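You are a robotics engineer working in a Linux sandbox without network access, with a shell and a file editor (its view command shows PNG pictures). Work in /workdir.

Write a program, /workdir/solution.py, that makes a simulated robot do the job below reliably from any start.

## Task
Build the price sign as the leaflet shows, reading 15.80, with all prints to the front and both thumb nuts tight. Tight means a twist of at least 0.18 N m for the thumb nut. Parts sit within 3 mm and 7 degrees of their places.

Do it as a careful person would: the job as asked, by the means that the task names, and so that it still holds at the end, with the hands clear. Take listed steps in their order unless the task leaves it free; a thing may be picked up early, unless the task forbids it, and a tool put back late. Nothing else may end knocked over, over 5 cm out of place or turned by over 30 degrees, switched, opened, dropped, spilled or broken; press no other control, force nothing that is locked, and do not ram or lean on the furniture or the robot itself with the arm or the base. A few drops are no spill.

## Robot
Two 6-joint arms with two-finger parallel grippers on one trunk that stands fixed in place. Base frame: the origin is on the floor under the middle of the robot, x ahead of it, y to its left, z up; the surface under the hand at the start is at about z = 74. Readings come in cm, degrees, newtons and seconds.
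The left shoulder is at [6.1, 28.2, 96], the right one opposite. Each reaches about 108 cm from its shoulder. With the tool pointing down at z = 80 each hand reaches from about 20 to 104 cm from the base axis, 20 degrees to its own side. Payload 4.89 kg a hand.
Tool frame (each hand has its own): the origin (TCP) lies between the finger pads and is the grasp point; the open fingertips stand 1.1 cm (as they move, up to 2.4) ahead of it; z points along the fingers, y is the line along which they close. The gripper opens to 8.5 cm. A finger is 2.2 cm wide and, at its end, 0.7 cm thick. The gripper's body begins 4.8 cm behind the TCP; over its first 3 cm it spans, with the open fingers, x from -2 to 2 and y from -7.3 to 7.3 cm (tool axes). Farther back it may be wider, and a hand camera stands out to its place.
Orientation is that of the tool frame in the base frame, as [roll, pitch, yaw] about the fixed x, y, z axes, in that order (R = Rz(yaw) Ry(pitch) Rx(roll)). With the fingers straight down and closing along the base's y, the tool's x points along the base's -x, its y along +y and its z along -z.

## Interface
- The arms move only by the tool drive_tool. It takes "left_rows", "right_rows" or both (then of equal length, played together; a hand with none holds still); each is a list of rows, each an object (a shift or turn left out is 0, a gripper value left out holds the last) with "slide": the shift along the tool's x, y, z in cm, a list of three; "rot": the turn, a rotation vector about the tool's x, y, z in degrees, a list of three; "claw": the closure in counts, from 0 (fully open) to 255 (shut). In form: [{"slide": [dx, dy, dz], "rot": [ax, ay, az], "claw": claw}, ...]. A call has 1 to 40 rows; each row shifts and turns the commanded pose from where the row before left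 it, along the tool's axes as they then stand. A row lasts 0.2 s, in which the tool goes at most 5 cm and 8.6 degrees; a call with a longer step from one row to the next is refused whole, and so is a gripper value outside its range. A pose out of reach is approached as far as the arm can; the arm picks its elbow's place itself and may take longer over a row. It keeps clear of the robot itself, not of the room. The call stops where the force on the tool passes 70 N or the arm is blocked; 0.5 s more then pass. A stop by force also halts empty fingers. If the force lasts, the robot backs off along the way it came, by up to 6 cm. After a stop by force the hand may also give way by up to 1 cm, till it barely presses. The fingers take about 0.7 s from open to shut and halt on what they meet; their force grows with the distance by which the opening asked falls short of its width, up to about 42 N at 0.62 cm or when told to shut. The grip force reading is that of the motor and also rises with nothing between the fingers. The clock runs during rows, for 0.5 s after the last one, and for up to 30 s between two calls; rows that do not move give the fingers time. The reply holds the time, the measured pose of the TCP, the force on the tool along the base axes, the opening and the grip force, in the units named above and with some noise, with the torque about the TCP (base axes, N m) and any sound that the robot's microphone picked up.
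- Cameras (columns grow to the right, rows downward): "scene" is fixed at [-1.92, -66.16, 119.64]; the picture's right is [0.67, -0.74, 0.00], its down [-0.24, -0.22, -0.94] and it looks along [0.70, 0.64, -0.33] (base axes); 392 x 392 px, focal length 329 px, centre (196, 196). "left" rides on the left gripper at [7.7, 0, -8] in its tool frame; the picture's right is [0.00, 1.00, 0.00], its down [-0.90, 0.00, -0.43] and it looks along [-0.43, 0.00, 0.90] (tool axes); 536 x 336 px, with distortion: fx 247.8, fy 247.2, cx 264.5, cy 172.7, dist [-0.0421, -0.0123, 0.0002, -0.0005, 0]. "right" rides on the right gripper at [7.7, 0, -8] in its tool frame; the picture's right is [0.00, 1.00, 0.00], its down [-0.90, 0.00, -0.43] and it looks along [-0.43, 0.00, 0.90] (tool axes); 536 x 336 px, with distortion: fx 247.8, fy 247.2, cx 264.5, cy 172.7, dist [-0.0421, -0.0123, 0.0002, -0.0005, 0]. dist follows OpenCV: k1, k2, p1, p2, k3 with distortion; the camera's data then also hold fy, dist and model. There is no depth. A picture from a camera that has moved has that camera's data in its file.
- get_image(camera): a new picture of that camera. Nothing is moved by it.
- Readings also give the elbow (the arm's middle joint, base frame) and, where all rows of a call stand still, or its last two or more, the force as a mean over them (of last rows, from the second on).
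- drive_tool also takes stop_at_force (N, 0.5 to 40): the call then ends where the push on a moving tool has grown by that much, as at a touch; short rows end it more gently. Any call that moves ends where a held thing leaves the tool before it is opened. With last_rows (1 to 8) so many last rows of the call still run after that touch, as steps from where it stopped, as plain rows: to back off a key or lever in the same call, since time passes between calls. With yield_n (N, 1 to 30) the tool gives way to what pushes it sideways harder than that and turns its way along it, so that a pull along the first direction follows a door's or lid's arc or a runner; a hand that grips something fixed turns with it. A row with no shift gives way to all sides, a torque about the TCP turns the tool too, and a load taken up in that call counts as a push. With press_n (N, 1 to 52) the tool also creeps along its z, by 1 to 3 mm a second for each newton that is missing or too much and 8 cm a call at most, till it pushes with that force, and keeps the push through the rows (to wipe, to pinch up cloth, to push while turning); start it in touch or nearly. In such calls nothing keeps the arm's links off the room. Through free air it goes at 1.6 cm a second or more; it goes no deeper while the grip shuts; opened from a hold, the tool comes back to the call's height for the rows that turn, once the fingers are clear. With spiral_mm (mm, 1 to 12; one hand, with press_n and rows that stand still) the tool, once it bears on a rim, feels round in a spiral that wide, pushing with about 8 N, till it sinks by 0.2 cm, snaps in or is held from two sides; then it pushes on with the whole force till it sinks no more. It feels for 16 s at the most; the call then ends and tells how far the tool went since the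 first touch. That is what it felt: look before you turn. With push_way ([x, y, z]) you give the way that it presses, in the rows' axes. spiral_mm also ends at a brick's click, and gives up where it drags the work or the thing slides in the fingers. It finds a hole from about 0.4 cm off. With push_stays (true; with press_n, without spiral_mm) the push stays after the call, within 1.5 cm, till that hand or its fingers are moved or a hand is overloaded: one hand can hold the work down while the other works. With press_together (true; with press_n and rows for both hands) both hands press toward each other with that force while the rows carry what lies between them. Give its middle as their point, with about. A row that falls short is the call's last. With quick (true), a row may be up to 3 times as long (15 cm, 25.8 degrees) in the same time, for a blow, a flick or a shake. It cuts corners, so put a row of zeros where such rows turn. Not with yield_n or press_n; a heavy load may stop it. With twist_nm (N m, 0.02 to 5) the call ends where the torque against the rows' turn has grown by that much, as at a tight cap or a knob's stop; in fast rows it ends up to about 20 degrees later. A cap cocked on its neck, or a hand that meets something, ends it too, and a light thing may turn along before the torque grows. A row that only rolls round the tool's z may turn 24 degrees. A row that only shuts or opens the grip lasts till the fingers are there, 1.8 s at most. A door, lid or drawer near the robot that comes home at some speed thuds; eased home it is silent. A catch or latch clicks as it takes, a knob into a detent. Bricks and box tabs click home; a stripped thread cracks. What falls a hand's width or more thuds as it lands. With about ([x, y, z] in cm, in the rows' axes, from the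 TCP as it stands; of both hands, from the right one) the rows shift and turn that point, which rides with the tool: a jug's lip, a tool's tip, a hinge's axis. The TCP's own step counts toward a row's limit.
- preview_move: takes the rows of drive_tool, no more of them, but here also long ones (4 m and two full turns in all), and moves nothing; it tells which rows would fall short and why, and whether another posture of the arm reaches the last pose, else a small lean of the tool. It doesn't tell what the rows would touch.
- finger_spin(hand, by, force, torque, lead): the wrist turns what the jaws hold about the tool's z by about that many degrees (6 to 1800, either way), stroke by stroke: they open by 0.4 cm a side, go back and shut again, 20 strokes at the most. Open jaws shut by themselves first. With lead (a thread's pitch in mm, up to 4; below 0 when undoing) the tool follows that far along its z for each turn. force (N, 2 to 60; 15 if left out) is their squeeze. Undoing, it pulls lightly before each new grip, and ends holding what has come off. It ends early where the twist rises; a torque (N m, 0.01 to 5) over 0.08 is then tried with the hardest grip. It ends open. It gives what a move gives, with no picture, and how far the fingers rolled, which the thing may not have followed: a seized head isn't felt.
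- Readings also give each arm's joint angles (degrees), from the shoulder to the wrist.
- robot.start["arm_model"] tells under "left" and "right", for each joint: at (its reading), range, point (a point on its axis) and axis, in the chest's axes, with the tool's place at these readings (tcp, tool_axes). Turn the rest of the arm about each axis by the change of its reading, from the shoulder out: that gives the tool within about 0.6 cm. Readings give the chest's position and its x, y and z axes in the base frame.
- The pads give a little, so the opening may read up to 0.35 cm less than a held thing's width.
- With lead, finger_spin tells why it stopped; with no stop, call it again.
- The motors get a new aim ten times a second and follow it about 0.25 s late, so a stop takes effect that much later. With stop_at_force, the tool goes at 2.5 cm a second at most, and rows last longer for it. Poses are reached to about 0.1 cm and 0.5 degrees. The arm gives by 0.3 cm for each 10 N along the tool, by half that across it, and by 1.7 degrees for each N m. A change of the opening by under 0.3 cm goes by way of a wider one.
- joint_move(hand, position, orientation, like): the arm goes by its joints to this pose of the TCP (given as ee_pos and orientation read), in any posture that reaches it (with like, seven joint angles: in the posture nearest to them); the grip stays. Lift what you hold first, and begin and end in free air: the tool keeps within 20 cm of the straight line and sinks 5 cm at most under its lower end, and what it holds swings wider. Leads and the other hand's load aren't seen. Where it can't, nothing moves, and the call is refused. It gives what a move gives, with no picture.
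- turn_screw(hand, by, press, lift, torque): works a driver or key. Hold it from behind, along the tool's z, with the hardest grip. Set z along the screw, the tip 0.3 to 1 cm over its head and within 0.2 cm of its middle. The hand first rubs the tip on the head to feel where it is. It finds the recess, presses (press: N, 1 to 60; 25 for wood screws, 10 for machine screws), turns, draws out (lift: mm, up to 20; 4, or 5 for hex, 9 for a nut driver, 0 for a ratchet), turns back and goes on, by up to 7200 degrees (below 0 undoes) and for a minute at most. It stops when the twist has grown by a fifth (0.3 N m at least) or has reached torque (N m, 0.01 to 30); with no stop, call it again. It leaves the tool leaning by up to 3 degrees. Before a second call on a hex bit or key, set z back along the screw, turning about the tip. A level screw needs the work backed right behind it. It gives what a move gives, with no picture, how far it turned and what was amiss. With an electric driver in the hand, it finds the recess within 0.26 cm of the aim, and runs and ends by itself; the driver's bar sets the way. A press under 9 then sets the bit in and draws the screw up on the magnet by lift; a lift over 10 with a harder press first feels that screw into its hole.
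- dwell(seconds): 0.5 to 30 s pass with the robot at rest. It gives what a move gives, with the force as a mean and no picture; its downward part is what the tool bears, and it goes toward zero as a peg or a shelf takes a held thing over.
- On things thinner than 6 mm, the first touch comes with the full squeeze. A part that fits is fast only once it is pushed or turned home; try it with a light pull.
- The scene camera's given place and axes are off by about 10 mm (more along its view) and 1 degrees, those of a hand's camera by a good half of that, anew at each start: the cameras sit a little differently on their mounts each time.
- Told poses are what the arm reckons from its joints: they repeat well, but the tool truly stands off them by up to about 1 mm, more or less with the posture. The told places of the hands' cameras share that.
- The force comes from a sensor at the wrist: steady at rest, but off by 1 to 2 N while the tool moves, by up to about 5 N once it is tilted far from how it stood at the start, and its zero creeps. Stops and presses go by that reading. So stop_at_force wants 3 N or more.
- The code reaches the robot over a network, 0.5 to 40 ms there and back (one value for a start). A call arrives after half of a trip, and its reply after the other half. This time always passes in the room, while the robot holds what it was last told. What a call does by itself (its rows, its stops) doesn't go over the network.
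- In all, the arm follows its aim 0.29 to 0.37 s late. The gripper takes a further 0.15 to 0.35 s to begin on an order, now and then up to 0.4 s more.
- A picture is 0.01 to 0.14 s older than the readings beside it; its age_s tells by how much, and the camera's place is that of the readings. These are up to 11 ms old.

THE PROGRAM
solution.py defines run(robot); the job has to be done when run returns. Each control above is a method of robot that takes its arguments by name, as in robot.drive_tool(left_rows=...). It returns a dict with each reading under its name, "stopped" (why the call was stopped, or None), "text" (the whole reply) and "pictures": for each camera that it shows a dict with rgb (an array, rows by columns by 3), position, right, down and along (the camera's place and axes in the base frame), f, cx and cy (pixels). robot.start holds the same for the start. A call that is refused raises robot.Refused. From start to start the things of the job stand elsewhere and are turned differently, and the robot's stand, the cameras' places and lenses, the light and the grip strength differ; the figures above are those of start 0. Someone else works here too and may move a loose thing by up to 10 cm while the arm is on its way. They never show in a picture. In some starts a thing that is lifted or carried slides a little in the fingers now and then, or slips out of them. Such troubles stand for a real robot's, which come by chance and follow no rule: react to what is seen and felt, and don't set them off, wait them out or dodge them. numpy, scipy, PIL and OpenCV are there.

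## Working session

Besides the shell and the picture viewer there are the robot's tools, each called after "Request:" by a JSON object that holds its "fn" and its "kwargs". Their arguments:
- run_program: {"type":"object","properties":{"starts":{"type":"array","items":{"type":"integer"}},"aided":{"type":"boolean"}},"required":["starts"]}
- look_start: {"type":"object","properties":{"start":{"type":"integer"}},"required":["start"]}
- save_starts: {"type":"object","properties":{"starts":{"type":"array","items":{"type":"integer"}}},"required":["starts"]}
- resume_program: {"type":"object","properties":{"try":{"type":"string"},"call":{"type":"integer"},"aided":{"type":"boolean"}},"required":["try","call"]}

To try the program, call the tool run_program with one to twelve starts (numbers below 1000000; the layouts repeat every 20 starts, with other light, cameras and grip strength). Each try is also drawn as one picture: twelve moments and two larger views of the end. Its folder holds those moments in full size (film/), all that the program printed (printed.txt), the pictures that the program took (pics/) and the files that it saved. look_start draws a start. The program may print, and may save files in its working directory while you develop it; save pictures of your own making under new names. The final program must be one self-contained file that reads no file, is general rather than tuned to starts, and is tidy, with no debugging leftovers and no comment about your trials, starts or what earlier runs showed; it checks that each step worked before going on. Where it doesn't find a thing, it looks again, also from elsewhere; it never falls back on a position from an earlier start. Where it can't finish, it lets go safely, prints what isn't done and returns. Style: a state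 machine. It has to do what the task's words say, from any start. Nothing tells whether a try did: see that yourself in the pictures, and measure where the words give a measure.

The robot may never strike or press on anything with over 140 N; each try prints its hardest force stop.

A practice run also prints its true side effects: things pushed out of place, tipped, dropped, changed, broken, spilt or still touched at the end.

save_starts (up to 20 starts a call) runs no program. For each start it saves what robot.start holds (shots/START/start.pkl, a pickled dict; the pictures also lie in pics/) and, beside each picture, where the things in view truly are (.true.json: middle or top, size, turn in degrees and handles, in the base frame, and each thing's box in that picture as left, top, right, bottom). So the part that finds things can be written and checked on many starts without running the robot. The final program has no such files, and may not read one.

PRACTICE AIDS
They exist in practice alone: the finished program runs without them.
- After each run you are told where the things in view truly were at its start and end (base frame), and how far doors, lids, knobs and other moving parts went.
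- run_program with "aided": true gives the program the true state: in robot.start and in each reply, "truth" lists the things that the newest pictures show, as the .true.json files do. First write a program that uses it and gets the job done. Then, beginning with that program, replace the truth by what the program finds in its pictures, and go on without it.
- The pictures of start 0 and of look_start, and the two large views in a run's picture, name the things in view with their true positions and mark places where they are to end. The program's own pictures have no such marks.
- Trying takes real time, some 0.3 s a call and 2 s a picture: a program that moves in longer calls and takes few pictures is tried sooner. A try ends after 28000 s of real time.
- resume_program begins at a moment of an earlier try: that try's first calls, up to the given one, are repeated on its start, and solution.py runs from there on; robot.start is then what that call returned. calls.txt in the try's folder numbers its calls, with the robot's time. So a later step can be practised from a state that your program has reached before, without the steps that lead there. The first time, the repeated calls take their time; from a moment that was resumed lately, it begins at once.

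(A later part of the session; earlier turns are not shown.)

```bash
cd /workdir; cat src/m_job.py
```

```text
# ---------------------------------------------------------------- the job

class Handling:
    """How a kind of part is handled. grip: height of the grasp point over its foot; width: its size between
    the fingers; seat: height of its place over the table. Over that place, it first meets the sign at entry,
    and has gone in once it is below slack. beside: the way to a bare spot as high as the place."""

    def __init__(self, grip, width, seat, entry, slack, beside=None):
        self.grip, self.width, self.seat, self.entry, self.slack, self.beside = grip, width, seat, entry, slack, beside
        self.hover = max(entry, PLATE + TILE_HEIGHT - seat) + SAG + 1.7


HANDLING = {'tile': Handling(7.0, 0.8, PLATE, 1.2, 0.6, (0, 2.2)), 'post': Handling(14.5, 2.0, PLATE, 2.8, 1.8, (0, 3)),
            'bar': Handling(2.6, 1.8, 8.8, 11.2, 3.0), 'board': Handling(7.2, 0.4, 10.2, 9.8, 3.0),
            'rail': Handling(2.55, 2.4, 17.6, 2.4, 1.0), 'nut': Handling(2.7, 2.56, 18.8, 1.2, 0.85, (3, 0)),
            'star': Handling(8.0, 0.4, 18.8, 1.4, 0.65, (3.5, 0))}
STEPS = [(name, x) for name, x in POCKETS.items()] + \
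        [('post', -POST_X), ('post', POST_X), ('bar', 0), ('board', 0), ('rail', 0),
         ('nut', -POST_X), ('nut', POST_X), ('star', 0)]
HOMES = {'left': planar(31, 38, 112, 0) @ DOWN, 'right': planar(33, -48, 112, 0) @ DOWN}
SURVEY = {'left': ((43, 29, 12), (72, 29, 0), (56, 6, 12)), 'right': ((43, -33, 12), (72, -31, 0), (71, -6, 0))}
NUDGES = ((0, 0.14), (0, -0.14), (0.17, 0), (-0.17, 0))
PROBED_TO = {'bar': 0.25, 'board': 0.25, 'rail': 1.6}
POSE_DOUBT = spread(0.03, 0.03, 0.03, 0.06, 0.06, 0.06)
MOUNT_DOUBT = spread(0.6, 0.6, 0.6, 1.5, 1.5, 1.5)
LEEWAY = {'star': 0.2}
GROOVED = ('bar', 'board')
SLOT_STEPS = step_grid((1.5, 31), STILL, STILL, STILL, STILL, STILL)
SEAT_STEPS = step_grid(STILL, STILL, (1.4, 15), (6, 7), (4, 5), STILL)
ASKEW_STEPS = step_grid((0.3, 3), STILL, (0.6, 5), (4, 3), (21, 15), STILL)
MOST_SETBACKS = 12
MOST_PINCHES = 12
MOST_DOUBTS = 4
MOST_OFFERS = 5
MOST_REFITS = 5
MEETING_SPOTS, MEETING_HEIGHT = [(x, y) for x in (48, 56, 64) for y in (-10, 0, 10)], TABLE_HEIGHT + 27
HELD_STEPS = step_grid((0.6, 7), (0.4, 5), (0.3, 3), (8, 5), STILL, (3, 5))
NUT_TWIST = 0.26
OVERTRAVEL = 0.8


class Grip:
    """A way to hold a part: the arm, the tool's pose in the part's frame, and the turn of the part in its seat."""

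    def __init__(self, arm, flip, lean, height, seat_yaw):
        self.arm, self.seat_yaw, self.key = arm, seat_yaw, (arm.side, flip, lean, seat_yaw)
        self.hold = planar(0, 0, height, flip) @ turn('y', lean) @ DOWN
        self.room, self.score = -99.0, -99.0


class Job:
    """A state machine: each state is a method that returns the name of the next."""

    def __init__(self, robot):
        self.robot, self.scene = robot, Scene()
        self.arms = {side: Arm(robot, side) for side in ('left', 'right')}
        self.seeing = [arm for arm in self.arms.values() if not arm.camera.dazzled] or list(self.arms.values())
        self.state, self.arm = 'survey', self.other(self.seeing[0])
        self.floor = TABLE_HEIGHT + 26
        self.base, self.calibrated, self.overview, self.rounds = None, False, [], 0
        self.unread, self.lost, self.resume, self.refound = [], None, None, None
        self.fitted, self.unconfirmed, self.shaken, self.refits = {}, [], False, 0
        self.setbacks, self.doubts, self.failed_grips = 0, 0, []
        self.part, self.grip, self.side_view = None, None, None
        self.leads, self.false_leads, self.oriented = [], [], False
        self.pinch, self.pinched, self.giver, self.offers = None, [], None, 0

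    def advance(self):
        try:
            self.state = getattr(self, self.state)()
        except (Trouble, self.robot.Refused, ValueError) as trouble:
            if isinstance(trouble, ValueError): note('VALUEERROR', __import__('traceback').format_exc())
            self.state = self.setback(trouble)

    def setback(self, trouble):
        """The state in which to go on after something went wrong."""
        self.count(trouble)
        if self.state in ('give_up', 'finish'):
            return 'end'
        if self.setbacks > MOST_SETBACKS:
            return 'give_up'
        if self.giver is not None and self.arm.load is not None:
            return 'part_hands'
        if self.arm.lost_load:
            return 'recover'
        if self.arm.load is not None:
            return 'set_down' if self.pinch else 'put_back'
        return 'withdraw' if self.part else 'search' if self.lost else 'read' if self.unread else 'survey'

    def count(self, trouble):
        say(f'{self.state}: {trouble}')
        note('SETBACK', self.state, trouble)
        self.setbacks += 1

    # ------------------------------------------------------------ helpers

    @property
    def step(self):
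        """The number of the first step that is not done."""
        return min(set(range(len(STEPS) + 1)) - set(self.fitted))

    @property
    def how(self):
        return HANDLING[self.part.kind]

    def obstacles(self, arm, *skip):
        idle = [Body([box('unknown', (-5, 10.5), both(16), (-40, 2.5))], home)
                for side, home in HOMES.items() if side != arm.side]
        bodies = self.scene.things + self.scene.walls() + (self.scene.hand or idle)
        return Obstacles([body for body in bodies if body not in skip], self.floor)

    def other(self, arm):
        return self.arms['left' if arm.side == 'right' else 'right']

    def use(self, arm):
        """Send the other arm home and go on with this one."""
        if self.arm is not arm:
            self.go_home(self.arm)
        self.arm = arm

    def use_nearest(self, y):
        """Go on with the arm on that side of the table, unless its camera is dazzled."""
        self.use(max(self.seeing, key=lambda arm: y * HOMES[arm.side][1, 3]))

    def go_home(self, arm):
        if gap(arm.pose, HOMES[arm.side])[0] > 3:
            arm.travel(HOMES[arm.side], self.obstacles(arm))

    def stand_up(self):
        """Raise the empty hand, and bring it upright if it leans far."""
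        arm = self.arm
        arm.slide(shift(z=np.clip(TABLE_HEIGHT + 32 - arm.aim[2, 3], 0, 8)) @ arm.aim, 1.5, stop_at_force=30)
        if lean_of(arm.aim) > 35:
            x, y, z = arm.aim[:3, 3]
            arm.travel(planar(np.clip(x, 42, 65), np.clip(y, -35, 35), max(z, TABLE_HEIGHT + 30), 0) @ DOWN,
                       self.obstacles(arm))

    def peek(self, target, yaw, distances, leans, turns=(0,)):
        """A picture of the target from the first viewpoint that the arm can get to; None if there is none."""
        arm, obstacles = self.arm, self.obstacles(self.arm)
        inward = -np.sign(HOMES[arm.side][1, 3])
        choices = [(i + 1.5 * j + abs(more) / 15 + aside / 5, distance, lean, more, aside)
                   for i, distance in enumerate(distances) for j, lean in enumerate(leans)
                   for more in turns for aside in (0, 5, 10)]
        for _, distance, lean, more, aside in sorted(choices):
            path = arm.route(shift(y=inward * aside) @ arm.facing(target, yaw + more, distance, lean), obstacles)
            if path is not None:
                arm.follow(path)
                arm.insist(arm.stopped in (None, FELL_SHORT))
                return arm.look()
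        return None

    def study(self, *viewpoints):
        view = self.peek(*viewpoints)
        if view is None:
            raise Trouble(f'the {self.arm.side} arm has no free way to a viewpoint')
        return view

    def wide_views(self, spot):
        views = [self.peek((spot[0] + dx, spot[1] + dy, TABLE_HEIGHT), yaw, (38, 43, 34, 49, 54), (lean, lean - 12),
                           (0, 20, -20)) for dx, dy, yaw, lean in ((-3, -9, -10, 0), (3, 9, 10, 15))]
        return [v for v in views if v is not None]

    def look_over(self):
        """Pictures of the whole table from both hands; each round takes them from elsewhere."""
        back, yaw = ((0, 0), (5, 20), (3, -20))[self.rounds % 3]
        self.rounds, self.overview = self.rounds + 1, []
        for side, spots in SURVEY.items():
            self.use_nearest(HOMES[side][1, 3])
            arm, views = self.arm, []
            for x, y, lean in spots:
                y *= 1.0 if arm.side == side else 0.6
                path = arm.route(planar(x - back, y, 109, yaw) @ turn('y', lean) @ DOWN, self.obstacles(arm))
                if path is not None:
                    arm.follow(path)
                    arm.insist(arm.stopped in (None, FELL_SHORT))
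                views.append(arm.look())
            if not arm.camera.balanced:
                arm.camera.balance(views, PALETTE[TABLE] / table_colour(views))
            self.overview += views

    def seek(self, thing, then):
        if thing is self.part and (thing.astray or thing.kind not in PATCHES):
            thing.astray = True
            raise Trouble(f'the {thing.name} is not where it was')
        self.count(f'the {thing.name} is not where it was')
        self.lost, self.resume = thing, then
        return 'search' if self.setbacks <= MOST_SETBACKS else 'give_up'

    def seat(self, yaw, dx=0.0, dy=0.0):
        return self.base.pose @ planar(STEPS[self.step][1] + dx, dy, self.how.seat, yaw)

    def over(self, place, height):
        """The tool's pose that has the held part at that height over a place."""
        return shift(z=height) @ place @ inv(self.arm.load.pose)

    def lower(self, place, entry, clear=0.0):
        """Feel the held part down to a place, slowly from over the entry on, or from the height clear if that is more;
        gives the height at which it stops. Between the posts it stops just short, for a push would spread them."""
        arm, foot, height = self.arm, self.arm.load.pose[:3, 3], max(entry + SAG, clear)
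        start = self.over(place, height)
        if start[2, 3] > arm.aim[2, 3]:
            arm.rise(start[2, 3] - arm.aim[2, 3], 0.7)
        if arm.slide(start, 1.0, stop_at_force=8):
            arm.settle(start, foot, 0.05)
            level, kind = shift(z=-height) @ arm.aim, self.part.kind
            probed = kind in PROBED_TO and place[2, 3] > TABLE_HEIGHT + RACK_RIM
            if not probed or (arm.probe(shift(z=PROBED_TO[kind]) @ level) and kind not in GROOVED):
                arm.feel(shift(z=-OVERTRAVEL) @ level)
        note('stopped', str(arm.stopped)[:20], arm.force, arm.torque, brief(inv(place) @ arm.pose @ arm.load.pose))
        return apply(arm.pose, foot)[2] - place[2, 3]

    def gauge(self, height):
        """Touch the held part, which stopped at that height, down beside its place to learn how far it has slid
        in the fingers."""
        (dx, dy), entry = self.how.beside, self.how.entry
        spot = self.seat(self.grip.seat_yaw, -dx if STEPS[self.step][1] > 0 else dx, dy)
        slid = self.lower(spot, entry, height + entry + 0.3)
        note('SLID', slid)
        if slid > 3.9:
            raise Trouble(f'the {self.part.name} meets something on its way down')
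        self.arm.load.pose = self.arm.load.pose @ shift(z=-slid)
        return slid

    def let_go(self, pose, carrier):
        """Open the fingers, at first only so far that they catch the part if it rocks, and rise.
        The star may tip in its pocket, so they close in on it once more without a squeeze."""
        part, arm, width = self.part, self.arm, self.arm.held_width
        part.pose, part.carrier, arm.load = pose, carrier, None
        self.scene.things.append(part)
        for play in (0.35, 0.15, 0.5) if part.kind == 'star' else (0.35,):
            arm.open(width + play, wait=4)
        arm.open(width + (PINCH_GAP if self.pinch else 1.4))
        if self.pinch or lean_of(arm.pose) > 30:
            arm.back_off(6.0)
        elif part.kind != 'nut' or carrier is not self.base:
            arm.rise(part.height - self.how.grip + 5.0)

    def grips(self, arm):
        """The ways for the arm to hold the part, best first."""
        part, how, options = self.part, self.how, []
        now, later = self.obstacles(arm, part), self.obstacles(arm, part, *self.scene.hand)
        seat_yaws = {'post': (180 * (STEPS[self.step][1] > 0),), 'bar': (0, 180), 'rail': (0, 180), 'nut': (0, 180)}

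        def ease(T, obstacles, rise, wanted):
            there = arm.reach(T)
            if there is None or arm.reach(shift(z=rise) @ T) is None:
                return -99.0, -99.0
            joints = there[0]
            room = arm.room([T], obstacles, joints, opening=how.width + 1.4)[0]
            return room, min(room, wanted) - 0.002 * abs(joints[5]) - 0.01 * max(0, 60 - joints[2])

        flips = (180, 0, 90, 270, 45, 135, 225, 315) if part.kind == 'nut' else (180, 0)
        leans = (0,) if part.kind in ('bar', 'rail', 'nut') else (0, -8, 8, -15, 15, -22, 22)
        for flip, lean, yaw in product(flips, leans, seat_yaws.get(part.kind, (0,))):
            grip = Grip(arm, flip, lean, how.grip, yaw - flip * (part.kind == 'nut'))
            here, first = ease(part.pose @ grip.hold, now, 8, 1.8)
            there, second = ease(self.seat(grip.seat_yaw) @ grip.hold, later, how.hover + 2, 1.0)
            grip.room = min(here, there)
            grip.score = first + second - 0.03 * abs(lean) - 1.5 * self.failed_grips.count(grip.key)
            options.append(grip)
        return sorted(options, key=lambda grip: -grip.score)

    def best_arm(self):
        def fitness(arm):
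            across = max(0.0, -np.sign(HOMES[arm.side][1, 3]) * self.part.pose[1, 3])
            return self.grips(arm)[0].score - 0.04 * across + 0.1 * (arm is self.arm)

        return max(self.seeing, key=fitness)

    def near_seat(self, reach):
        return np.linalg.norm(self.part.pose[:2, 3] - self.seat(0)[:2, 3]) < reach

    # ------------------------------------------------------------ states: getting to know the table

    def survey(self):
        scene = self.scene
        self.look_over()
        scene.front_edge, scene.left_edge = table_edges(self.overview)
        if self.calibrated:
            return 'inventory'
        scene.things = []
        for kind in ('base', 'leaflet'):
            scene.discover(kind, scene.map(self.overview), 0.8)
        if not scene.every('base'):
            raise Trouble('the base was not found')
        self.base = scene.every('base')[0]
        Fit(self.overview, {self.base: ON_TABLE}, mount=MOUNT_DOUBT / 2)
        scene.discover('post rack', scene.map(self.overview), 0.8)
        note('edge', scene.front_edge, scene.left_edge, *[f'{t.kind[:5]} {max(m[0] for m in t.matches):.2f}' for t in scene.things if not t.carrier])
        return 'calibrate'

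    def calibrate(self):
        """Learn how each camera sits on its hand, from close pictures of the base."""
        scene, base, views = self.scene, self.base, []
        self.floor = TABLE_HEIGHT + (10 if scene.every('post rack') and scene.every('leaflet') else 20)
        for arm in sorted(self.seeing, key=lambda arm: arm is not self.arm):
< truncated lines 300-339 >
        support = scene.refine(rack, [view], 1.6)
        if support < SURE:
            return self.seek(rack, 'read')
        parts = scene.riders(rack)
        names = [read_front(view, part) for part in parts]
        note('read', rack.kind, support, names)
        if not any(names):
            scene.move(rack, rack.pose @ turn('z', 180))
        if not all(names):
            raise Trouble(f'the prints in the {rack.name} were not read')
        for part, name in zip(parts, names):
            part.label(name)
            part.print = print_on(view, part)
        self.unread.pop(0)
        absent = {name for name, _ in STEPS} - {t.name for t in scene.things}
        if absent and not self.unread:
            self.unread = scene.every('tile rack')
            raise Trouble('no tile reads ' + ', '.join(sorted(absent)))
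        if self.unread:
            return 'read'
        self.setbacks = 0
        return 'choose'

    def search(self):
        """Find a thing that has been moved: from above its old place, else from all over the table."""
        scene, thing = self.scene, self.lost
        x, y = thing.pose[:2, 3]
        yaws = (0,) if thing.kind == 'nut' else yaw_of(thing.pose) + np.arange(-75, 76, 3)
        views = self.wide_views((x, y))
        found = bool(views) and scene.locate(thing, Map(views, (x - 32, x + 32), (y - 32, y + 32)), yaws, 0.9, 13.0)
        note('search', thing.kind, found, [(round(m[0], 2), brief(m[2])[[0, 1, 5]]) for m in thing.matches], error(self, thing))
        if not found and self.arm.load is None:
            self.look_over()
            found = scene.locate(thing, scene.map(self.overview), yaws, 0.85)
        if not found:
            self.resume = 'read' if self.unread else 'choose'
            if thing is self.part:
                thing.astray, self.lost = True, None
            raise Trouble(f'the {thing.name} was not found')
        if self.resume == 'choose' and self.part and self.setbacks > 1:
            self.part.astray |= np.linalg.norm(thing.pose[:2, 3] - (x, y)) < 1
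        self.lost, self.refound = None, thing
        return self.resume

    # ------------------------------------------------------------ states: one part after the other

    def choose(self):
        if self.step == len(STEPS):
            return 'finish'
        if self.lost is not None:
            return 'search'
        name, x = STEPS[self.step]
        if self.part is None and self.shaken and self.refits < MOST_REFITS:
            return 'inspect'
        if self.part is None:
            spot = apply(self.base.pose, (x, 0, 0))
            waiting = [t for t in self.scene.things if t.name == name and not t.placed]
            self.part = min(waiting, key=lambda t: np.linalg.norm(t.pose[:3, 3] - spot))
        if self.giver is not None:
            return 'hand_over'
        if self.part.astray:
            return 'recover'
        self.use(self.best_arm())
        return 'find'

    def find(self):
        """Look at the part from the side."""
        part = self.part
        yaw = 0 if part.root.kind == 'nut' else wrap(yaw_of(part.root.pose) + 90, 180)
        self.side_view = self.study(apply(part.pose, (0, 0, 0.6 * part.height)), yaw, (20, 24, 28, 34), (0, -10),
                                    (0, 25, -25, 50, -50))
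        support = self.scene.refine(part.root, [self.side_view], 1.2)
        note('found', self.arm.side, support, error(self, part))
        return 'approach' if support > SURE else self.seek(part.root, 'choose')

    def approach(self):
        """Bring the open fingers over the part, and measure it from there."""
        scene, part, arm, how = self.scene, self.part, self.arm, self.how
        arm.open(how.width + 2.4)
        rise = part.height - how.grip + (7.5 if part.kind in ('bar', 'rail') else 4.0)
        for self.grip in self.grips(arm)[:6]:
            path = arm.route(shift(z=rise) @ part.pose @ self.grip.hold, self.obstacles(arm))
            if path is not None and self.grip.room > 0.1:
                break
            self.failed_grips.append(self.grip.key)
        else:
            part.astray |= self.setbacks > 1
            raise Trouble(f'the {arm.side} hand has no free way to the {part.name}')
        arm.insist(arm.follow(path))
        view = arm.look()
        check(self, 'above')
        body, views = scene.whole(part.root), [self.side_view, view]
        fit = Fit(views, {body: spread(1, 1, 0.05, 0.1, 0.1, 3)}, scene.around(part.root), slip=POSE_DOUBT,
                  reaches=(5, 3, 2.5))
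        supports = [fit.support(body, v) for v in views]
        if (supports[1] if part.astray else min(supports)) < 0.35:
            note('above', *supports)
            return self.seek(part.root, 'choose')
        told = view.tool @ inv(view.slip) @ inv(view.tool) @ body.pose
        scene.move(part.root, planar(*told[:3, 3], yaw_of(told)))
        note('above', self.grip.key, self.grip.room, *supports, error(self, part))
        if part.carrier not in (None, self.base):
            scene.align(views, part.carrier)
            support, miss = scene.measure(part, views, SLOT_STEPS, spread(0.5, 0.03, 0.03, 0.1, 0.1, 0.3))
            note('own', support, brief(miss))
            if support < 0.3 and self.setbacks:
                part.astray = True
                return self.seek(part, 'choose')
            if abs(miss[0, 3]) > 0.25 and part.kind != 'post':
                part.pose = part.pose @ shift(miss[0, 3])
        if part.kind == 'nut' and part.carrier is self.base:
            return 'tighten'
        angle = groove_turn(views, part) if part.kind == 'post' else 0
        if angle:
            part.pose = part.pose @ turn('z', angle)
            self.count('the groove of the post faces another way')
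            return 'approach' if self.setbacks <= MOST_SETBACKS else 'give_up'
        return 'grasp'

    def grasp(self):
        part, arm, how = self.part, self.arm, self.how
        goal = planar(*part.pose[:3, 3], yaw_of(part.pose)) @ self.grip.hold
        arm.open(how.width + 1.4)
        arm.insist(arm.slide(shift(z=1.5) @ goal, 1.0, stop_at_force=8) and arm.feel(goal, 8, 0.3))
        arm.settle(goal, within=0.08)
        arm.shut()
        if not how.width - 0.3 < arm.opening < how.width + 0.3:
            raise Trouble(f'the fingers did not close on the {part.name}')
        note('gripped', arm.opening, arm.squeeze, arm.force)
        if part.home is None and not part.astray:
            part.home = part.carrier, inv(part.root.pose) @ part.pose if part.carrier else part.pose
        part.astray = False
        self.scene.things.remove(part)
        arm.load = Body(part.solids, frame((inv(arm.pose) @ part.pose)[:3, 3] * (1, 0, 1), self.grip.hold[:3, :3].T))
        arm.held_width = how.width
        if self.giver is not None:
            return 'part_hands'
        depth = how.entry + 1.5 if self.near_seat(1.5) else 4.0 if part.kind == 'post' else 3.0
        arm.insist(arm.slide(shift(z=depth) @ arm.aim, 0.5, stop_at_force=12))
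        look(self, 'lifted')
        return 'carry'

    def carry(self):
        """Bring the part over its place and see that the base is still there; a broad part would hide it."""
        arm, obstacles = self.arm, self.obstacles(self.arm)
        near = np.sign(apply(inv(self.base.pose), arm.chain.points[0])[1])
        for aside in (7 * near, -7 * near, 0) if self.part.kind in ('bar', 'rail') else (0,):
            path = arm.route(self.over(self.seat(self.grip.seat_yaw, 0, aside), self.how.hover), obstacles)
            if path is not None:
                break
        else:
            raise Trouble(f'the {arm.side} arm has no free way to the sign')
        arm.insist(arm.follow(path))
        found = self.scene.confirm(self.base, arm.look())
        check(self, 'carried')
        note('base', float(found), error(self, self.base))
        if not found and self.refound is not self.base:
            return self.seek(self.base, 'carry')
        if aside:
            arm.insist(arm.slide(self.over(self.seat(self.grip.seat_yaw), self.how.hover), 2.0))
        return 'insert'

    def insert(self):
        """Feel the part down into its place. If it stops early, see whether it only hangs lower in the fingers;
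        if one end caught on a post, move it away from that; else try a little to each side."""
        part, how, arm = self.part, self.how, self.arm
        nudges, dx, dy, stride, free = list(NUDGES), 0.0, 0.0, 0.0, arm.torque
        for _ in range(7):
            place = self.seat(self.grip.seat_yaw, dx, dy)
            height = self.lower(place, how.entry)
            if height > how.slack and how.beside and height - self.gauge(height) < how.slack:
                height = self.lower(place, how.entry)
            look(self, 'inserted')
            if height < 0.15 - OVERTRAVEL:
                raise Trouble(f'nothing bears the {part.name}')
            if height < how.slack:
                self.let_go(self.seat(self.grip.seat_yaw), self.base)
                return 'tighten' if part.kind == 'nut' else 'verify'
            tipping = (arm.torque - free) @ self.base.pose[:3, 1]
            note('tipping', tipping)
            if part.kind in GROOVED and abs(tipping) > 0.7 * TOUCH_TORQUE:
                stride = -stride / 2 if stride * tipping < 0 else stride or 0.14 * np.sign(tipping)
                dx += stride
            elif nudges:
                dx, dy = nudges.pop(0)
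            else:
                break
        raise Trouble(f'the {part.name} does not go in')

    def tighten(self):
        """Spin the nut down, then make sure by a slow turn that it holds the twist."""
        arm, how = self.arm, self.how
        goal = shift(z=0.5) @ self.part.pose @ self.grip.hold
        arm.open(how.width + 1.4)
        arm.insist(arm.feel(goal, 12, 0.3))
        arm.settle(goal, within=0.06)
        for calls in range(7):
            arm.read(self.robot.finger_spin(hand=arm.side, by=1800, force=15, torque=0.35, lead=1.0))
            arm.aim = arm.pose
            note('spin', arm.text.split('\n')[-3:], brief(arm.pose))
            if arm.stopped or calls > 1:
                arm.shut()
                if arm.opening < how.width - 0.5:
                    raise Trouble('the nut is not on its stud')
                before = heading(arm.pose)
                arm.follow(between(arm.aim, arm.aim @ turn('z', 30), 30), twist_nm=NUT_TWIST)
                tight = 'torque grew' in (arm.stopped or '')
                note('check', arm.opening, str(arm.stopped)[:150], before - heading(arm.pose))
                arm.open(how.width + 1.4)
                if tight:
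                    arm.rise(4.0)
                    return 'verify'
        raise Trouble('the nut does not get tight')

    def verify(self):
        """Measure from above and from the side how the part sits in the sign."""
        scene, part = self.scene, self.part
        views, yaw = [self.arm.look()], wrap(yaw_of(self.base.pose) + 90, 180)
        views.append(self.peek(apply(part.pose, (0, 0, 0.5 * part.height)), yaw, (24, 28, 33), (-22, -10),
                               (0, 20, -20, 40, -40)))
        views = [v for v in views if v is not None]
        check(self, 'verify')
        scene.align(views, self.base)
        share, miss = scene.measure(part, views, SEAT_STEPS, spread(0.15, 0.1, 0.5, 2, 1.5, 1))
        middle = np.array([0, 0, part.height / 2])
        offset = np.abs(apply(miss, middle) - middle).max()
        leans = [scene.post_lean(post, views) for post in scene.every('post') if part.kind in GROOVED]
        angle = gap(miss, np.eye(4))[1] + (part.kind == 'post' and groove_turn(views, part) or 0)
        note('verify', share, brief(miss), np.array(leans), error(self, part))
        if share < 0.35 or offset > LEEWAY.get(part.kind, 0.25) or angle > 6 or np.abs(leans).max(initial=0) > 0.2:
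            note('VERIFY FAILED')
            self.doubts += 1
            if self.doubts <= MOST_DOUBTS:
                part.astray = share < 0.35 or offset > 1.0
                part.pose = part.pose @ miss if part.astray else self.seat(self.grip.seat_yaw, 0.8 * sum(leans))
                raise Trouble(f'the {part.name} does not sit right')
            self.unconfirmed.append(part.name)
        self.fitted[self.step], part.placed, self.part = part, True, None
        self.setbacks, self.doubts, self.refound = 0, 0, None
        self.failed_grips, self.false_leads, self.pinched = [], [], []
        return 'choose'

    def inspect(self):
        """After a fall, see whether it has knocked a fitted part askew; such a part is fitted anew."""
        scene, yaw, self.shaken = self.scene, wrap(yaw_of(self.base.pose) + 90, 180), False
        views = [self.peek(apply(self.base.pose, (0, 0, 6)), yaw + more, (28, 32, 37), (-22, -10), (0, 15, -15))
                 for more in (-25, 25)]
        views = [v for v in views if v is not None]
        scene.align(views, self.base)
        for step, part in list(self.fitted.items()) if len(views) > 1 else ():
            share, miss = scene.measure(part, views, ASKEW_STEPS, spread(0.3, 0.1, 0.3, 2, 4, 1))
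            note('inspect', part.name, share, brief(miss), error(self, part))
            if share < 0.2 or (share > 0.35 and gap(miss, np.eye(4))[1] > 6.5):
                say(f'inspect: the {part.name} is askew')
                part.pose, part.placed, part.astray, self.refits = part.pose @ miss, False, True, self.refits + 1
                del self.fitted[step]
        return 'choose'

    # ------------------------------------------------------------ states: putting things right

    def withdraw(self):
        """Open the empty fingers and rise, to begin the step anew."""
        arm = self.arm
        if self.grip is not None:
            self.failed_grips.append(self.grip.key)
        arm.open(max(arm.opening + 0.6, self.how.width + 1.4))
        self.stand_up()
        return 'choose'

    def put_back(self):
        """Set the part down, so that it can be measured and taken afresh."""
        scene, part, arm = self.scene, self.part, self.arm
        if self.setbacks > 2:
            self.failed_grips.append(self.grip.key)
        arm.rise(np.clip(TABLE_HEIGHT + 36 - arm.aim[2, 3], 0, 3), 0.7)
        if part.kind == 'post' or part.home is None:
            carrier, place = None, scene.free_places(part, shift(z=TABLE_HEIGHT), arm.pose @ arm.load.pose)[0]
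        else:
            carrier, place = part.home
        hover = self.how.hover if part.kind == 'tile' else 5.5
        arm.travel(self.over(place if carrier is None else carrier.pose @ place, hover), self.obstacles(arm))
        if carrier is not None:
            scene.confirm(carrier, arm.look())
            place = carrier.pose @ place
        self.lower(place, 0.0 if carrier is None else RACK_RIM - RACK_FLOOR)
        self.let_go(place, carrier)
        return 'choose'
```

```bash
cd /workdir; cat src/n_rescue.py src/p_end.py; cat dazzle.py drops.py final.sh build.sh
```

```text
    # ------------------------------------------------------------ states: a part that has fallen

    def recover(self):
        """Look from high up for a part that has slipped out or is not where it should be."""
        scene, arm, part, how = self.scene, self.arm, self.part, self.how
        if arm.load is not None:
            part.pose, arm.load = arm.pose @ arm.load.pose, None
        if part in scene.things:
            scene.things.remove(part)
        part.carrier, part.astray, self.pinch, self.grip = None, True, None, None
        self.shaken = part.kind in ('tile', 'post')
        self.floor = TABLE_HEIGHT + max(12, how.seat + how.entry + part.height + 2)
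        arm.slide(shift(z=np.clip(self.floor + 4 - arm.aim[2, 3], 0.5, 10)) @ arm.aim, 1.5, stop_at_force=30)
        arm.open(8.5)
        near = part.middle
        searches = [self.wide_views(near)]
        if self.false_leads:
            self.look_over()
            searches.append(self.overview)
        leads = [lead for views in searches if views for lead in Silhouette(part, views, scene).candidates(near)]
        note('leads', *[np.r_[spot, merit] for spot, merit in leads])

        def promise(lead):
            spot, merit = lead
            followed = sum(np.linalg.norm(spot - old) < 4 for old in self.false_leads)
            return merit - 0.005 * np.linalg.norm(spot[:2] - near[:2]) - 0.15 * followed

        self.leads = [spot for spot, _ in sorted(leads, key=promise, reverse=True)[:2]] + [near]
        return 'examine'

    def examine(self):
        """Follow the next lead, and measure from close by how the part lies."""
        scene, part = self.scene, self.part
        if not self.leads:
            raise Trouble(f'the {part.name} was not found')
        spot, size = self.leads.pop(0), np.ptp(bounds(part.solids), axis=0).max()
        if abs(spot[1]) > 14:
            self.use_nearest(spot[1])
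        self.floor = max(TABLE_HEIGHT + 10, spot[2] + min(size / 2, spot[2] - TABLE_HEIGHT) + 3)
        self.arm.open(8.5)
        distances = max(20, 1.2 * size) + np.array([0, 4, 9, 15])
        views = [self.peek(spot, yaw, distances, (0, 12), (0, 25, -25, 50, -50)) for yaw in (-100, 0, 100)]
        views = [v for v in views if v is not None]
        pose, merit = Silhouette(part, views, scene).trace(spot) if len(views) > 1 else (None, 0.0)
        note('merit', len(views), merit)
        if merit < LEAST_MERIT - 0.01 * len(self.false_leads):
            self.false_leads.append(spot)
            return 'examine'
        part.pose = pose
        if part.kind == 'bar' and tilt_of(pose) > 90:
            part.pose = pose @ shift(z=1.4) @ turn('x', 180)
        if part.kind == 'post' and tilt_of(pose) < 10:
            part.pose = pose @ turn('z', groove_turn(views, part) or 0)
        oriented = part.kind not in PRINTED or orient(part, views)
        if not oriented and abs(pose[2, 1]) < 0.8:
            fronts = [self.peek(part.middle, heading(pose) + more, distances + 4, (-22, -12, 0), (0, 20, -20, 40, -40))
                      for more in (90, -90)]
            oriented = orient(part, [v for v in fronts if v is not None])
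        scene.things.append(part)
        self.floor, self.side_view, self.oriented = TABLE_HEIGHT, views[len(views) // 2], oriented
        traced(self, oriented)
        return 'take_up'

    def take_up(self):
        """Go on in the usual way if the part stands upright with room for the hand; else it has to be pinched."""
        part = self.part
        if part.kind == 'nut' and tilt_of(part.pose) < 10 and self.near_seat(0.4):
            part.pose, part.carrier, part.astray = self.seat(0), self.base, False
            return 'choose'
        if self.oriented and tilt_of(part.pose) < 4 and len(self.failed_grips) < 4:
            part.pose = planar(*part.pose[:3, 3], yaw_of(part.pose))
            arm = self.best_arm()
            if self.grips(arm)[0].room > 0.3:
                self.use(arm)
                return 'approach'
        return 'rescue'

    def fits_sign(self, arm, pinch):
        """Whether the arm can put the board or the star in its place while it holds it that way."""
        tool = self.seat(0) @ pinch.hold
        if self.part.kind in RESTS or not self.oriented or pinch.width > 1 or lean_of(tool) > 50:
            return False
        there = arm.reach(tool)
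        if there is None or arm.reach(shift(z=self.how.hover + 2) @ tool) is None:
            return False
        return arm.room([tool], self.obstacles(arm, self.part), there[0], opening=pinch.opening)[0] > 0.5

    def ranked_pinches(self):
        """The pinches of the part, each with an arm, best first."""
        part, options = self.part, []
        others = [t for t in self.scene.things if t is not part] + self.scene.walls()
        for pinch, arm in product(pinches(part, others)[:200], self.seeing):
            tool = part.pose @ pinch.hold
            tried = sum(gap(tool, old)[0] < 1.5 and gap(tool, old)[1] < 40 for old in self.pinched)
            across = max(0.0, -np.sign(HOMES[arm.side][1, 3]) * tool[1, 3])
            worth = pinch.merit - 0.4 * tried - 0.01 * across + 0.05 * (arm is self.arm)
            if part.kind not in RESTS:
                worth += 1.2 if self.fits_sign(arm, pinch) else 1.0 * leaves_room(part, pinch)
            options.append((worth, pinch, arm))
        return [option[1:] for option in sorted(options, key=lambda option: -option[0])]

    def reach_pinch(self):
        """Bring a hand to just short of the best pinch that it has a free way to; gives that pinch, or None."""
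        others, tries = self.scene.shapes(self.part), {arm: 0 for arm in self.arms.values()}
        for pinch, arm in self.ranked_pinches():
            tool = self.part.pose @ pinch.hold
            if tries[arm] > 12 or not arm.can_pinch(tool, pinch.opening, others, -0.05):
                continue
            tries[arm] += 1
            self.use(arm)
            arm.open(pinch.opening)
            path = arm.route(tool @ shift(z=-6), self.obstacles(arm), (tool, shift(z=6) @ tool))
            if path is not None:
                self.pinched.append(tool)
                arm.insist(arm.follow(path))
                return pinch
        return None

    def rescue(self):
        """Pinch the part as it lies, and lift it."""
        part = self.part
        if len(self.pinched) >= MOST_PINCHES:
            return 'give_up'
        pinch = self.reach_pinch()
        if pinch is None:
            return 'drag'
        arm, tool = self.arm, part.pose @ pinch.hold
        direct = self.fits_sign(arm, pinch)
        note('pinch', arm.side, pinch.width, pinch.merit, 'lean', lean_of(tool), lean_of(pinch.rest @ pinch.hold), 'rest', tilt_of(pinch.rest), pinch.drop)
        arm.insist(arm.slide(tool @ shift(z=-2), 1.0, stop_at_force=8))
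        arm.settle(tool @ shift(z=-2), within=0.06)
        if not arm.feel(arm.aim @ shift(z=2)):
            arm.insist(gap(arm.pose, tool)[0] < 0.5)
            arm.back_off(finger_tip(pinch.width) - finger_tip(pinch.opening) + 0.03)
        arm.shut()
        note('pinched', arm.opening, arm.squeeze, arm.force, brief(inv(tool) @ arm.pose))
        if abs(arm.opening - pinch.width) > 0.4 + 0.05 * pinch.width:
            raise Trouble(f'the fingers did not close on the {part.name}')
        self.scene.things.remove(part)
        self.pinch, arm.held_width = pinch, pinch.width
        arm.load = Body(part.solids, frame((inv(arm.pose) @ part.pose)[:3, 3], pinch.hold[:3, :3].T))
        arm.load.pose[1, 3] = inv(pinch.hold)[1, 3]
        arm.insist(arm.slide(shift(z=5) @ arm.aim, 0.5, stop_at_force=15))
        look(self, 'lifted')
        if direct:
            self.pinch, self.grip, part.astray = None, Grip(arm, 0, 0, 0, 0), False
            return 'carry'
        self.offers = 0
        return 'set_down' if part.kind in RESTS or not leaves_room(part, pinch) else 'offer'

    def resting_places(self):
        """The free places for the pinched part, best first. Where it is to lie, the next pinch has to be in reach."""
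        part, rest, others = self.part, self.pinch.rest, self.scene.shapes(self.part)
        places = self.scene.free_places(part, rest, self.arm.pose @ self.arm.load.pose, self.pinched[:-1])
        options = list(product(sequels(part, rest) if tilt_of(rest) > 80 else (), self.seeing))

        def hindered(place):
            return sum(not arm.can_pinch(place @ pinch.hold, pinch.opening, others, 0.5) for pinch, arm in options)

        return sorted(places, key=lambda place: max(hindered(place), len(options) / 2))

    def set_down(self):
        """Bring the pinched part to its rest at a free place."""
        scene, part, arm, pinch = self.scene, self.part, self.arm, self.pinch
        obstacles = self.obstacles(arm)
        for place in self.resting_places():
            goal = self.over(place, pinch.drop)
            there, clear = arm.reach(goal), goal @ shift(z=-6)
            if there is not None and arm.room([shift(z=2.5) @ goal], obstacles, there[0])[0] > 0.3:
                path = arm.route(shift(z=4.5) @ goal, obstacles, (goal, clear, shift(z=8) @ clear))
                if path is not None:
                    break
        else:
            raise Trouble(f'the {arm.side} arm has no free way to a free place')
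        arm.insist(arm.follow(path))
        if arm.slide(shift(z=1.5) @ goal, 0.5, stop_at_force=8):
            arm.settle(shift(z=1.5) @ goal, within=0.2)
            arm.feel(shift(z=-1.5 - 0.6 * (pinch.drop == 0)) @ arm.aim, 5.0)
        note('set', str(arm.stopped)[:20], arm.force, brief(inv(place) @ arm.pose @ arm.load.pose))
        look(self, 'set')
        self.let_go(place, None)
        self.stand_up()
        scene.things.remove(part)
        self.pinch, self.leads, self.failed_grips = None, [part.middle], []
        return 'examine'

    def drag(self):
        """Press a fingertip on a part that the fingers can't get round, and draw it to where there is more room."""
        scene, part = self.scene, self.part
        arms = sorted(self.seeing, key=lambda arm: arm is not self.arm)
        for (tool, way), arm in product(drags(part, scene.shapes(part))[:40], arms):
            if arm.reach(tool) is not None and arm.reach(way @ tool) is not None:
                self.use(arm)
                arm.shut()
                path = arm.route(shift(z=6) @ tool, self.obstacles(arm), (tool, way @ tool))
                if path is not None:
                    break
        else:
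            raise Trouble(f'no hand has a free way to the {part.name}')
        self.pinched.append(tool)
        note('drag', arm.side, brief(tool), way[:2, 3])
        arm.insist(arm.follow(path))
        if arm.slide(shift(z=1.0) @ tool, 0.5, stop_at_force=8) and not arm.feel(shift(z=-0.5) @ tool, 4.0):
            arm.drive(rows_through(arm.aim, line(arm.aim, way @ arm.aim, 0.4))[0], press_n=5, yield_n=10)
            arm.aim = arm.pose
            part.pose = way @ part.pose
        self.stand_up()
        scene.things.remove(part)
        self.leads = [part.middle]
        return 'examine'

    # ------------------------------------------------------------ states: from one hand to the other

    def offer(self):
        """Hold the board or the star, which can't stand by itself, upright in the air for the other hand."""
        scene, part, arm = self.scene, self.part, self.arm
        taker, options = self.other(arm), []
        for (x, y), yaw in product(MEETING_SPOTS, range(0, 360, 15)):
            place = planar(x, y, MEETING_HEIGHT, yaw)
            joints = arm.posture(self.over(place, 0))
            if joints is not None and taker.reach(planar(x, y, MEETING_HEIGHT + 16, 0) @ DOWN) is not None:
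                strain = abs(joints[4] - 90) + 0.5 * abs(joints[2] - 105) + 0.1 * abs(joints[5] - arm.joints[5])
                options.append((strain + 0.3 * max(0, abs(joints[3] - 90) - 60), place))
        arm.slide(shift(z=max(0.0, MEETING_HEIGHT - arm.aim[2, 3])) @ arm.aim, 2.0, stop_at_force=15)
        for _, place in sorted(options, key=lambda option: option[0])[:15]:
            goal = self.over(place, 0)
            path = arm.route(goal, self.obstacles(arm), [goal @ shift(z=-8)])
            if path is not None:
                break
        else:
            raise Trouble(f'the {arm.side} arm has no free way to the other hand')
        note('offer', brief(place), lean_of(goal))
        arm.insist(arm.follow(path))
        arm.settle(goal, within=0.2)
        scene.things.append(part)
        scene.hand = pieces([Body(hand_solids(arm.opening), arm.pose)])
        self.giver, self.arm = arm, taker
        return 'hand_over'

    def hand_over(self):
        """See with the free hand's camera how the other hand holds the part; take it if it is upright."""
        scene, part, giver = self.scene, self.part, self.giver
        giver.read(self.robot.dwell(seconds=0.5))
        part.pose, self.offers = giver.pose @ giver.load.pose, self.offers + 1
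        if giver.lost_load or self.offers > MOST_OFFERS:
            self.end_offer()
            return 'recover' if giver.lost_load else 'set_down'
        self.arm.open(8.5)
        far = heading(part.pose) + (90 if part.pose[:3, 1] @ giver.pose[:3, 2] < 0 else -90)
        views = [self.peek(part.middle, far + more, (22, 26, 30), (-22, -12, 0), (0, 15, -15)) for more in (-40, 40, 0)]
        views = [v for v in views if v is not None]
        share, miss = scene.measure(part, views, HELD_STEPS, spread(0.5, 0.3, 0.3, 4, 2, 3))
        note('offered', len(views), share, brief(miss))
        if share < 0.35:
            raise Trouble(f'the {part.name} was not seen in the {giver.side} hand')
        part.pose = part.pose @ miss
        self.oriented = self.oriented or orient(part, views)
        giver.load.pose = inv(giver.pose) @ part.pose
        traced(self, self.oriented)
        if not self.oriented:
            raise Trouble(f'the print of the {part.name} was not seen')
        if tilt_of(part.pose) > 3:
            self.end_offer()
            return 'offer'
        part.pose, self.side_view = planar(*part.pose[:3, 3], yaw_of(part.pose)), views[-1]
        return 'approach'

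    def end_offer(self):
        """Go on with the hand that holds the part."""
        self.use(self.giver)
        self.scene.things.remove(self.part)
        self.giver, self.scene.hand = None, []

    def part_hands(self):
        """Both hands hold the part: the first lets go and leaves."""
        arm, giver = self.arm, self.giver
        giver.load = None
        giver.open(self.pinch.opening)
        giver.slide(giver.aim @ shift(z=-7), 1.0, stop_at_force=30)
        arm.slide(shift(z=4) @ arm.aim, 1.0, stop_at_force=12)
        self.scene.hand = pieces([Body(hand_solids(arm.opening), arm.pose),
                                  Body(arm.load.solids, arm.pose @ arm.load.pose)])
        self.go_home(giver)
        self.giver, self.pinch, self.scene.hand = None, None, []
        return 'carry'

    # ------------------------------------------------------------ states: ending

    def give_up(self):
        """Set down what a hand still holds, and let go."""
        if self.giver is not None:
            self.end_offer() if self.arm.load is None else self.part_hands()
        if self.arm.lost_load:
            self.arm.load = None
        if self.arm.load is not None:
            self.set_down() if self.pinch else self.put_back()
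        elif self.part is not None:
            self.withdraw()
        return 'finish'

    def finish(self):
        self.use(self.other(self.arm))
        self.go_home(self.arm)
        return 'end'

    def report(self):
        undone = [name for step, (name, _) in enumerate(STEPS) if step not in self.fitted]
        if undone:
            say('Not done; still to be fitted:', ', '.join(undone))
        if self.unconfirmed:
            say('Fitted, but not seen to sit right:', ', '.join(self.unconfirmed))
        if not undone and not self.unconfirmed:
            say('The sign is built, and both nuts are tight.')


_Arm = Arm


class Arm(_Arm):
    def __init__(self, robot, side):
        _Arm.__init__(self, robot, side)
        pics = robot.start['pictures']
        if max(np.median(pics[h]['rgb']) for h in ('left', 'right')) < 235:
            self.camera.dazzled = side == ('left', 'right')[int(abs(robot.start['right_ee_pos'][0] * 100)) % 2]
        if self.camera.dazzled: print('DAZZLED', side)


_Job = Job
DROP_KINDS = ('tile', 'post', 'bar', 'board', 'rail', 'nut', 'star')
SKIP = ()
CHANCE = 0.3


class Job(_Job):
    """emulated slips"""
    def carry(self):
        if not hasattr(self, 'rng'):
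            self.rng, self.dropped = np.random.default_rng(int(abs(self.robot.start['right_ee_pos'][0] * 100))), set()
        first = self.step not in self.dropped
        self.dropped.add(self.step)
        if not first or self.part.kind not in DROP_KINDS or self.rng.random() > CHANCE:
            return _Job.carry(self)
        arm = self.arm
        path = arm.route(self.over(self.seat(self.grip.seat_yaw), self.how.hover), self.obstacles(arm))
        if path is None:
            raise Trouble('no way')
        rows = []
        k = int(self.rng.integers(1, max(2, len(path) - 2)))
        for T in path[:k + 3][:39]:
            step = frame_step(inv(arm.aim) @ T)
            rows.append({'slide': step[:3].tolist(), 'rot': np.degrees(step[3:]).tolist()})
            arm.aim = T
        rows[min(k, len(rows) - 1)]['claw'] = int((8.53 - self.how.width - 1.5) / 0.0334)
        arm.read(self.robot.drive_tool(**{f'{arm.side}_rows': rows})); arm.aim = arm.pose
        print('DROP', self.robot.calls, self.part.name); note('DROP', self.part.name)
        return 'recover'
#!/bin/bash
# final.sh: the program without the development lines -> solution.py
cd /workdir; python tools/strip.py > solution.py && python tools/lint2.py solution.py && python -c "import ast;ast.parse(open('solution.py').read())" && wc solution.py
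#!/bin/bash
# build.sh [resume-state] [stop-expression] [extra file]
cd /workdir
{ cat src/[a-w]_*.py; cat src/z_dev.py; [ -n "$3" ] && cat $3
echo "RESUME = '$1'"; echo "STOP = lambda job: ${2:-False}"; echo "DUMP = ('choose', 'carry', 'insert', 'recover', 'verify', 'tighten', 'put_back', 'search', 'inventory', 'grasp', 'rescue', 'examine', 'set_down', 'hand_over', 'drag', 'offer', 'part_hands')"; } > solution.py
python tools/lint2.py solution.py | grep UNDEF; python -c "import ast;ast.parse(open('solution.py').read())"
```

```bash
cd /workdir; sed -n 295,342p src/m_job.py; ls runs | grep 226; sed -n 100,177p src/b_vision.py
```

```text
    def calibrate(self):
        """Learn how each camera sits on its hand, from close pictures of the base."""
        scene, base, views = self.scene, self.base, []
        self.floor = TABLE_HEIGHT + (10 if scene.every('post rack') and scene.every('leaflet') else 20)
        for arm in sorted(self.seeing, key=lambda arm: arm is not self.arm):
            self.use(arm)
            for yaw, lean in ((-80, 15), (0, -12), (0, 25), (80, 15)):
                views.append(self.peek(apply(base.pose, (0, 0, 2)), yaw, (24, 28, 32, 37), (lean, lean - 10)))
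        views = [v for v in views if v is not None]
        mounts = [arm.camera.mount for arm in self.arms.values()]
        Fit(views, {base: ON_TABLE}, scene.around(base), mount=MOUNT_DOUBT, reaches=(16, 10, 6, 3), spacing=7)
        note('label', *[label_shown(views, T) for T in (base.pose, base.pose @ turn('z', 180))])
        base.pose = max((base.pose, base.pose @ turn('z', 180)), key=lambda pose: label_shown(views, pose))
        fit = Fit(views, {base: spread(1, 1, 0.1, 0.05, 0.05, 2)}, scene.around(base), mount=MOUNT_DOUBT,
                  slip=POSE_DOUBT, reaches=(3, 2))
        note('base', brief(base.pose), *[fit.support(base, v) for v in views])
        good = [v.camera for v in views if fit.support(base, v) > 0.6]
        if any(good.count(arm.camera) < 3 for arm in self.seeing):
            for arm, mount in zip(self.arms.values(), mounts):
                arm.camera.mount = mount
            raise Trouble('the close pictures of the base do not agree')
        self.calibrated = True
        return 'inventory'

    def inventory(self):
        scene = self.scene
        scene.things, strictness = [self.base], max(0.7, 1 - 0.1 * self.setbacks)
        scene.discover('leaflet', scene.map(self.overview))
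        area = scene.map(self.overview)
        for kind in scene.missing():
            scene.discover(kind, area, strictness)
        note('found', scene.missing(), *[f'{t.kind[:5]} {max(m[0] for m in t.matches):.2f}' for t in scene.things[1:] if not t.carrier])
        check(self, 'inventory')
        if set(scene.missing()) - ({'leaflet'} if self.setbacks > 1 else set()):
            raise Trouble('not found: ' + ', '.join(scene.missing()))
        self.floor = TABLE_HEIGHT
        self.unread = [t for kind in ('tile rack', 'star rack', 'board rack') for t in scene.every(kind)]
        return 'read'

    def read(self):
        """Read the prints in one rack, which also tells which side is the front."""
        scene, rack = self.scene, self.unread[0]
        self.use_nearest(rack.pose[1, 3])
        yaw = yaw_of(rack.pose) + 90 + (0, 12, -12)[self.setbacks % 3]
        view = self.study(apply(rack.pose, (0, 0, 4)), yaw, (24, 28), (-22, -12, 0), (0, 15, -15, 30, -30))
        support = scene.refine(rack, [view], 1.6)
        if support < SURE:
            return self.seek(rack, 'read')
038_start226
047_start226
        hit = (t < leave.min(1)) & (t > 0) & (t < depth[near])
        axis, rows = axis[hit], near[hit]
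        depth[rows], material[rows] = t[hit], solid.material
        normal[rows] = -np.sign(d[hit, axis])[:, None] * T[:3, :3].T[axis]
    return depth, material, normal


class Camera:
    """The lens of a hand camera, and its mount as far as it is known."""

    def __init__(self, picture, mount):
        self.focal = np.array([picture['f'], picture.get('fy', picture['f'])], float)
        self.centre = np.array([picture['cx'], picture['cy']], float) - 0.5
        self.dist = np.array(picture.get('dist', np.zeros(5)), float)
        self.size = np.array(picture['rgb'].shape[1::-1])
        self.mount = mount
        self.gain, self.balanced = np.ones(3, np.float32), False
        self.dazzled = np.median(picture['rgb']) > 235

    def balance(self, views, gain):
        """Scale the colours of these views and of all later ones."""
        self.gain, self.balanced = np.float32(gain), True
        for view in views:
            view.rgb *= self.gain

    def bend(self, p):
        k1, k2, p1, p2, k3 = self.dist
        x, y = p[..., 0], p[..., 1]
        r2 = np.minimum(x * x + y * y, 2.5)
        gain = 1 + r2 * (k1 + r2 * (k2 + r2 * k3))
        return np.stack([x * gain + 2 * p1 * x * y + p2 * (r2 + 2 * x * x),
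                         y * gain + p1 * (r2 + 2 * y * y) + 2 * p2 * x * y], -1)

    def pixels(self, points):
        z = np.maximum(points[..., 2:], 1e-3)
        return np.clip(self.bend(points[..., :2] / z), -50, 50) * self.focal + self.centre

    def rays(self, pixels):
        seen = (np.asarray(pixels, float) - self.centre) / self.focal
        p = seen.copy()
        for _ in range(8):
            p += seen - self.bend(p)
        return np.concatenate([p, np.ones_like(p[..., :1])], -1)

    def inside(self, pixels, margin=0.0):
        return ((pixels >= margin) & (pixels <= self.size - 1 - margin)).all(-1)


class View:
    """One picture, the pose of the tool that took it, and the solids (tool frame) that hide part of it."""

    def __init__(self, camera, rgb, tool, masks):
        self.camera, self.tool, self.masks = camera, tool, masks
        self.rgb = np.asarray(rgb, np.float32) * camera.gain
        self.slip = np.eye(4)

    @property
    def pose(self):
        return self.tool @ self.slip @ self.camera.mount

    @cached_property
    def gradient(self):
        smooth = cv2.GaussianBlur(self.rgb, (0, 0), 0.9)
        return np.concatenate([np.gradient(smooth, axis=1), np.gradient(smooth, axis=0)], -1)

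    def pixels(self, points):
        return self.camera.pixels(apply(inv(self.pose), points))

    def rays(self, pixels):
        return self.camera.rays(pixels) @ self.pose[:3, :3].T

    def sample(self, pixels, image=None):
        image = self.rgb if image is None else image
        flat = np.asarray(pixels, np.float32).reshape(-1, 2)
        grid = np.zeros((len(flat) // 1024 + 1, 1024, 2), np.float32)
        grid.reshape(-1, 2)[:len(flat)] = flat
        out = cv2.remap(image, grid, None, cv2.INTER_LINEAR, borderMode=cv2.BORDER_REPLICATE)
        return out.reshape((-1,) + image.shape[2:])[:len(flat)].reshape(np.shape(pixels)[:-1] + image.shape[2:])
```

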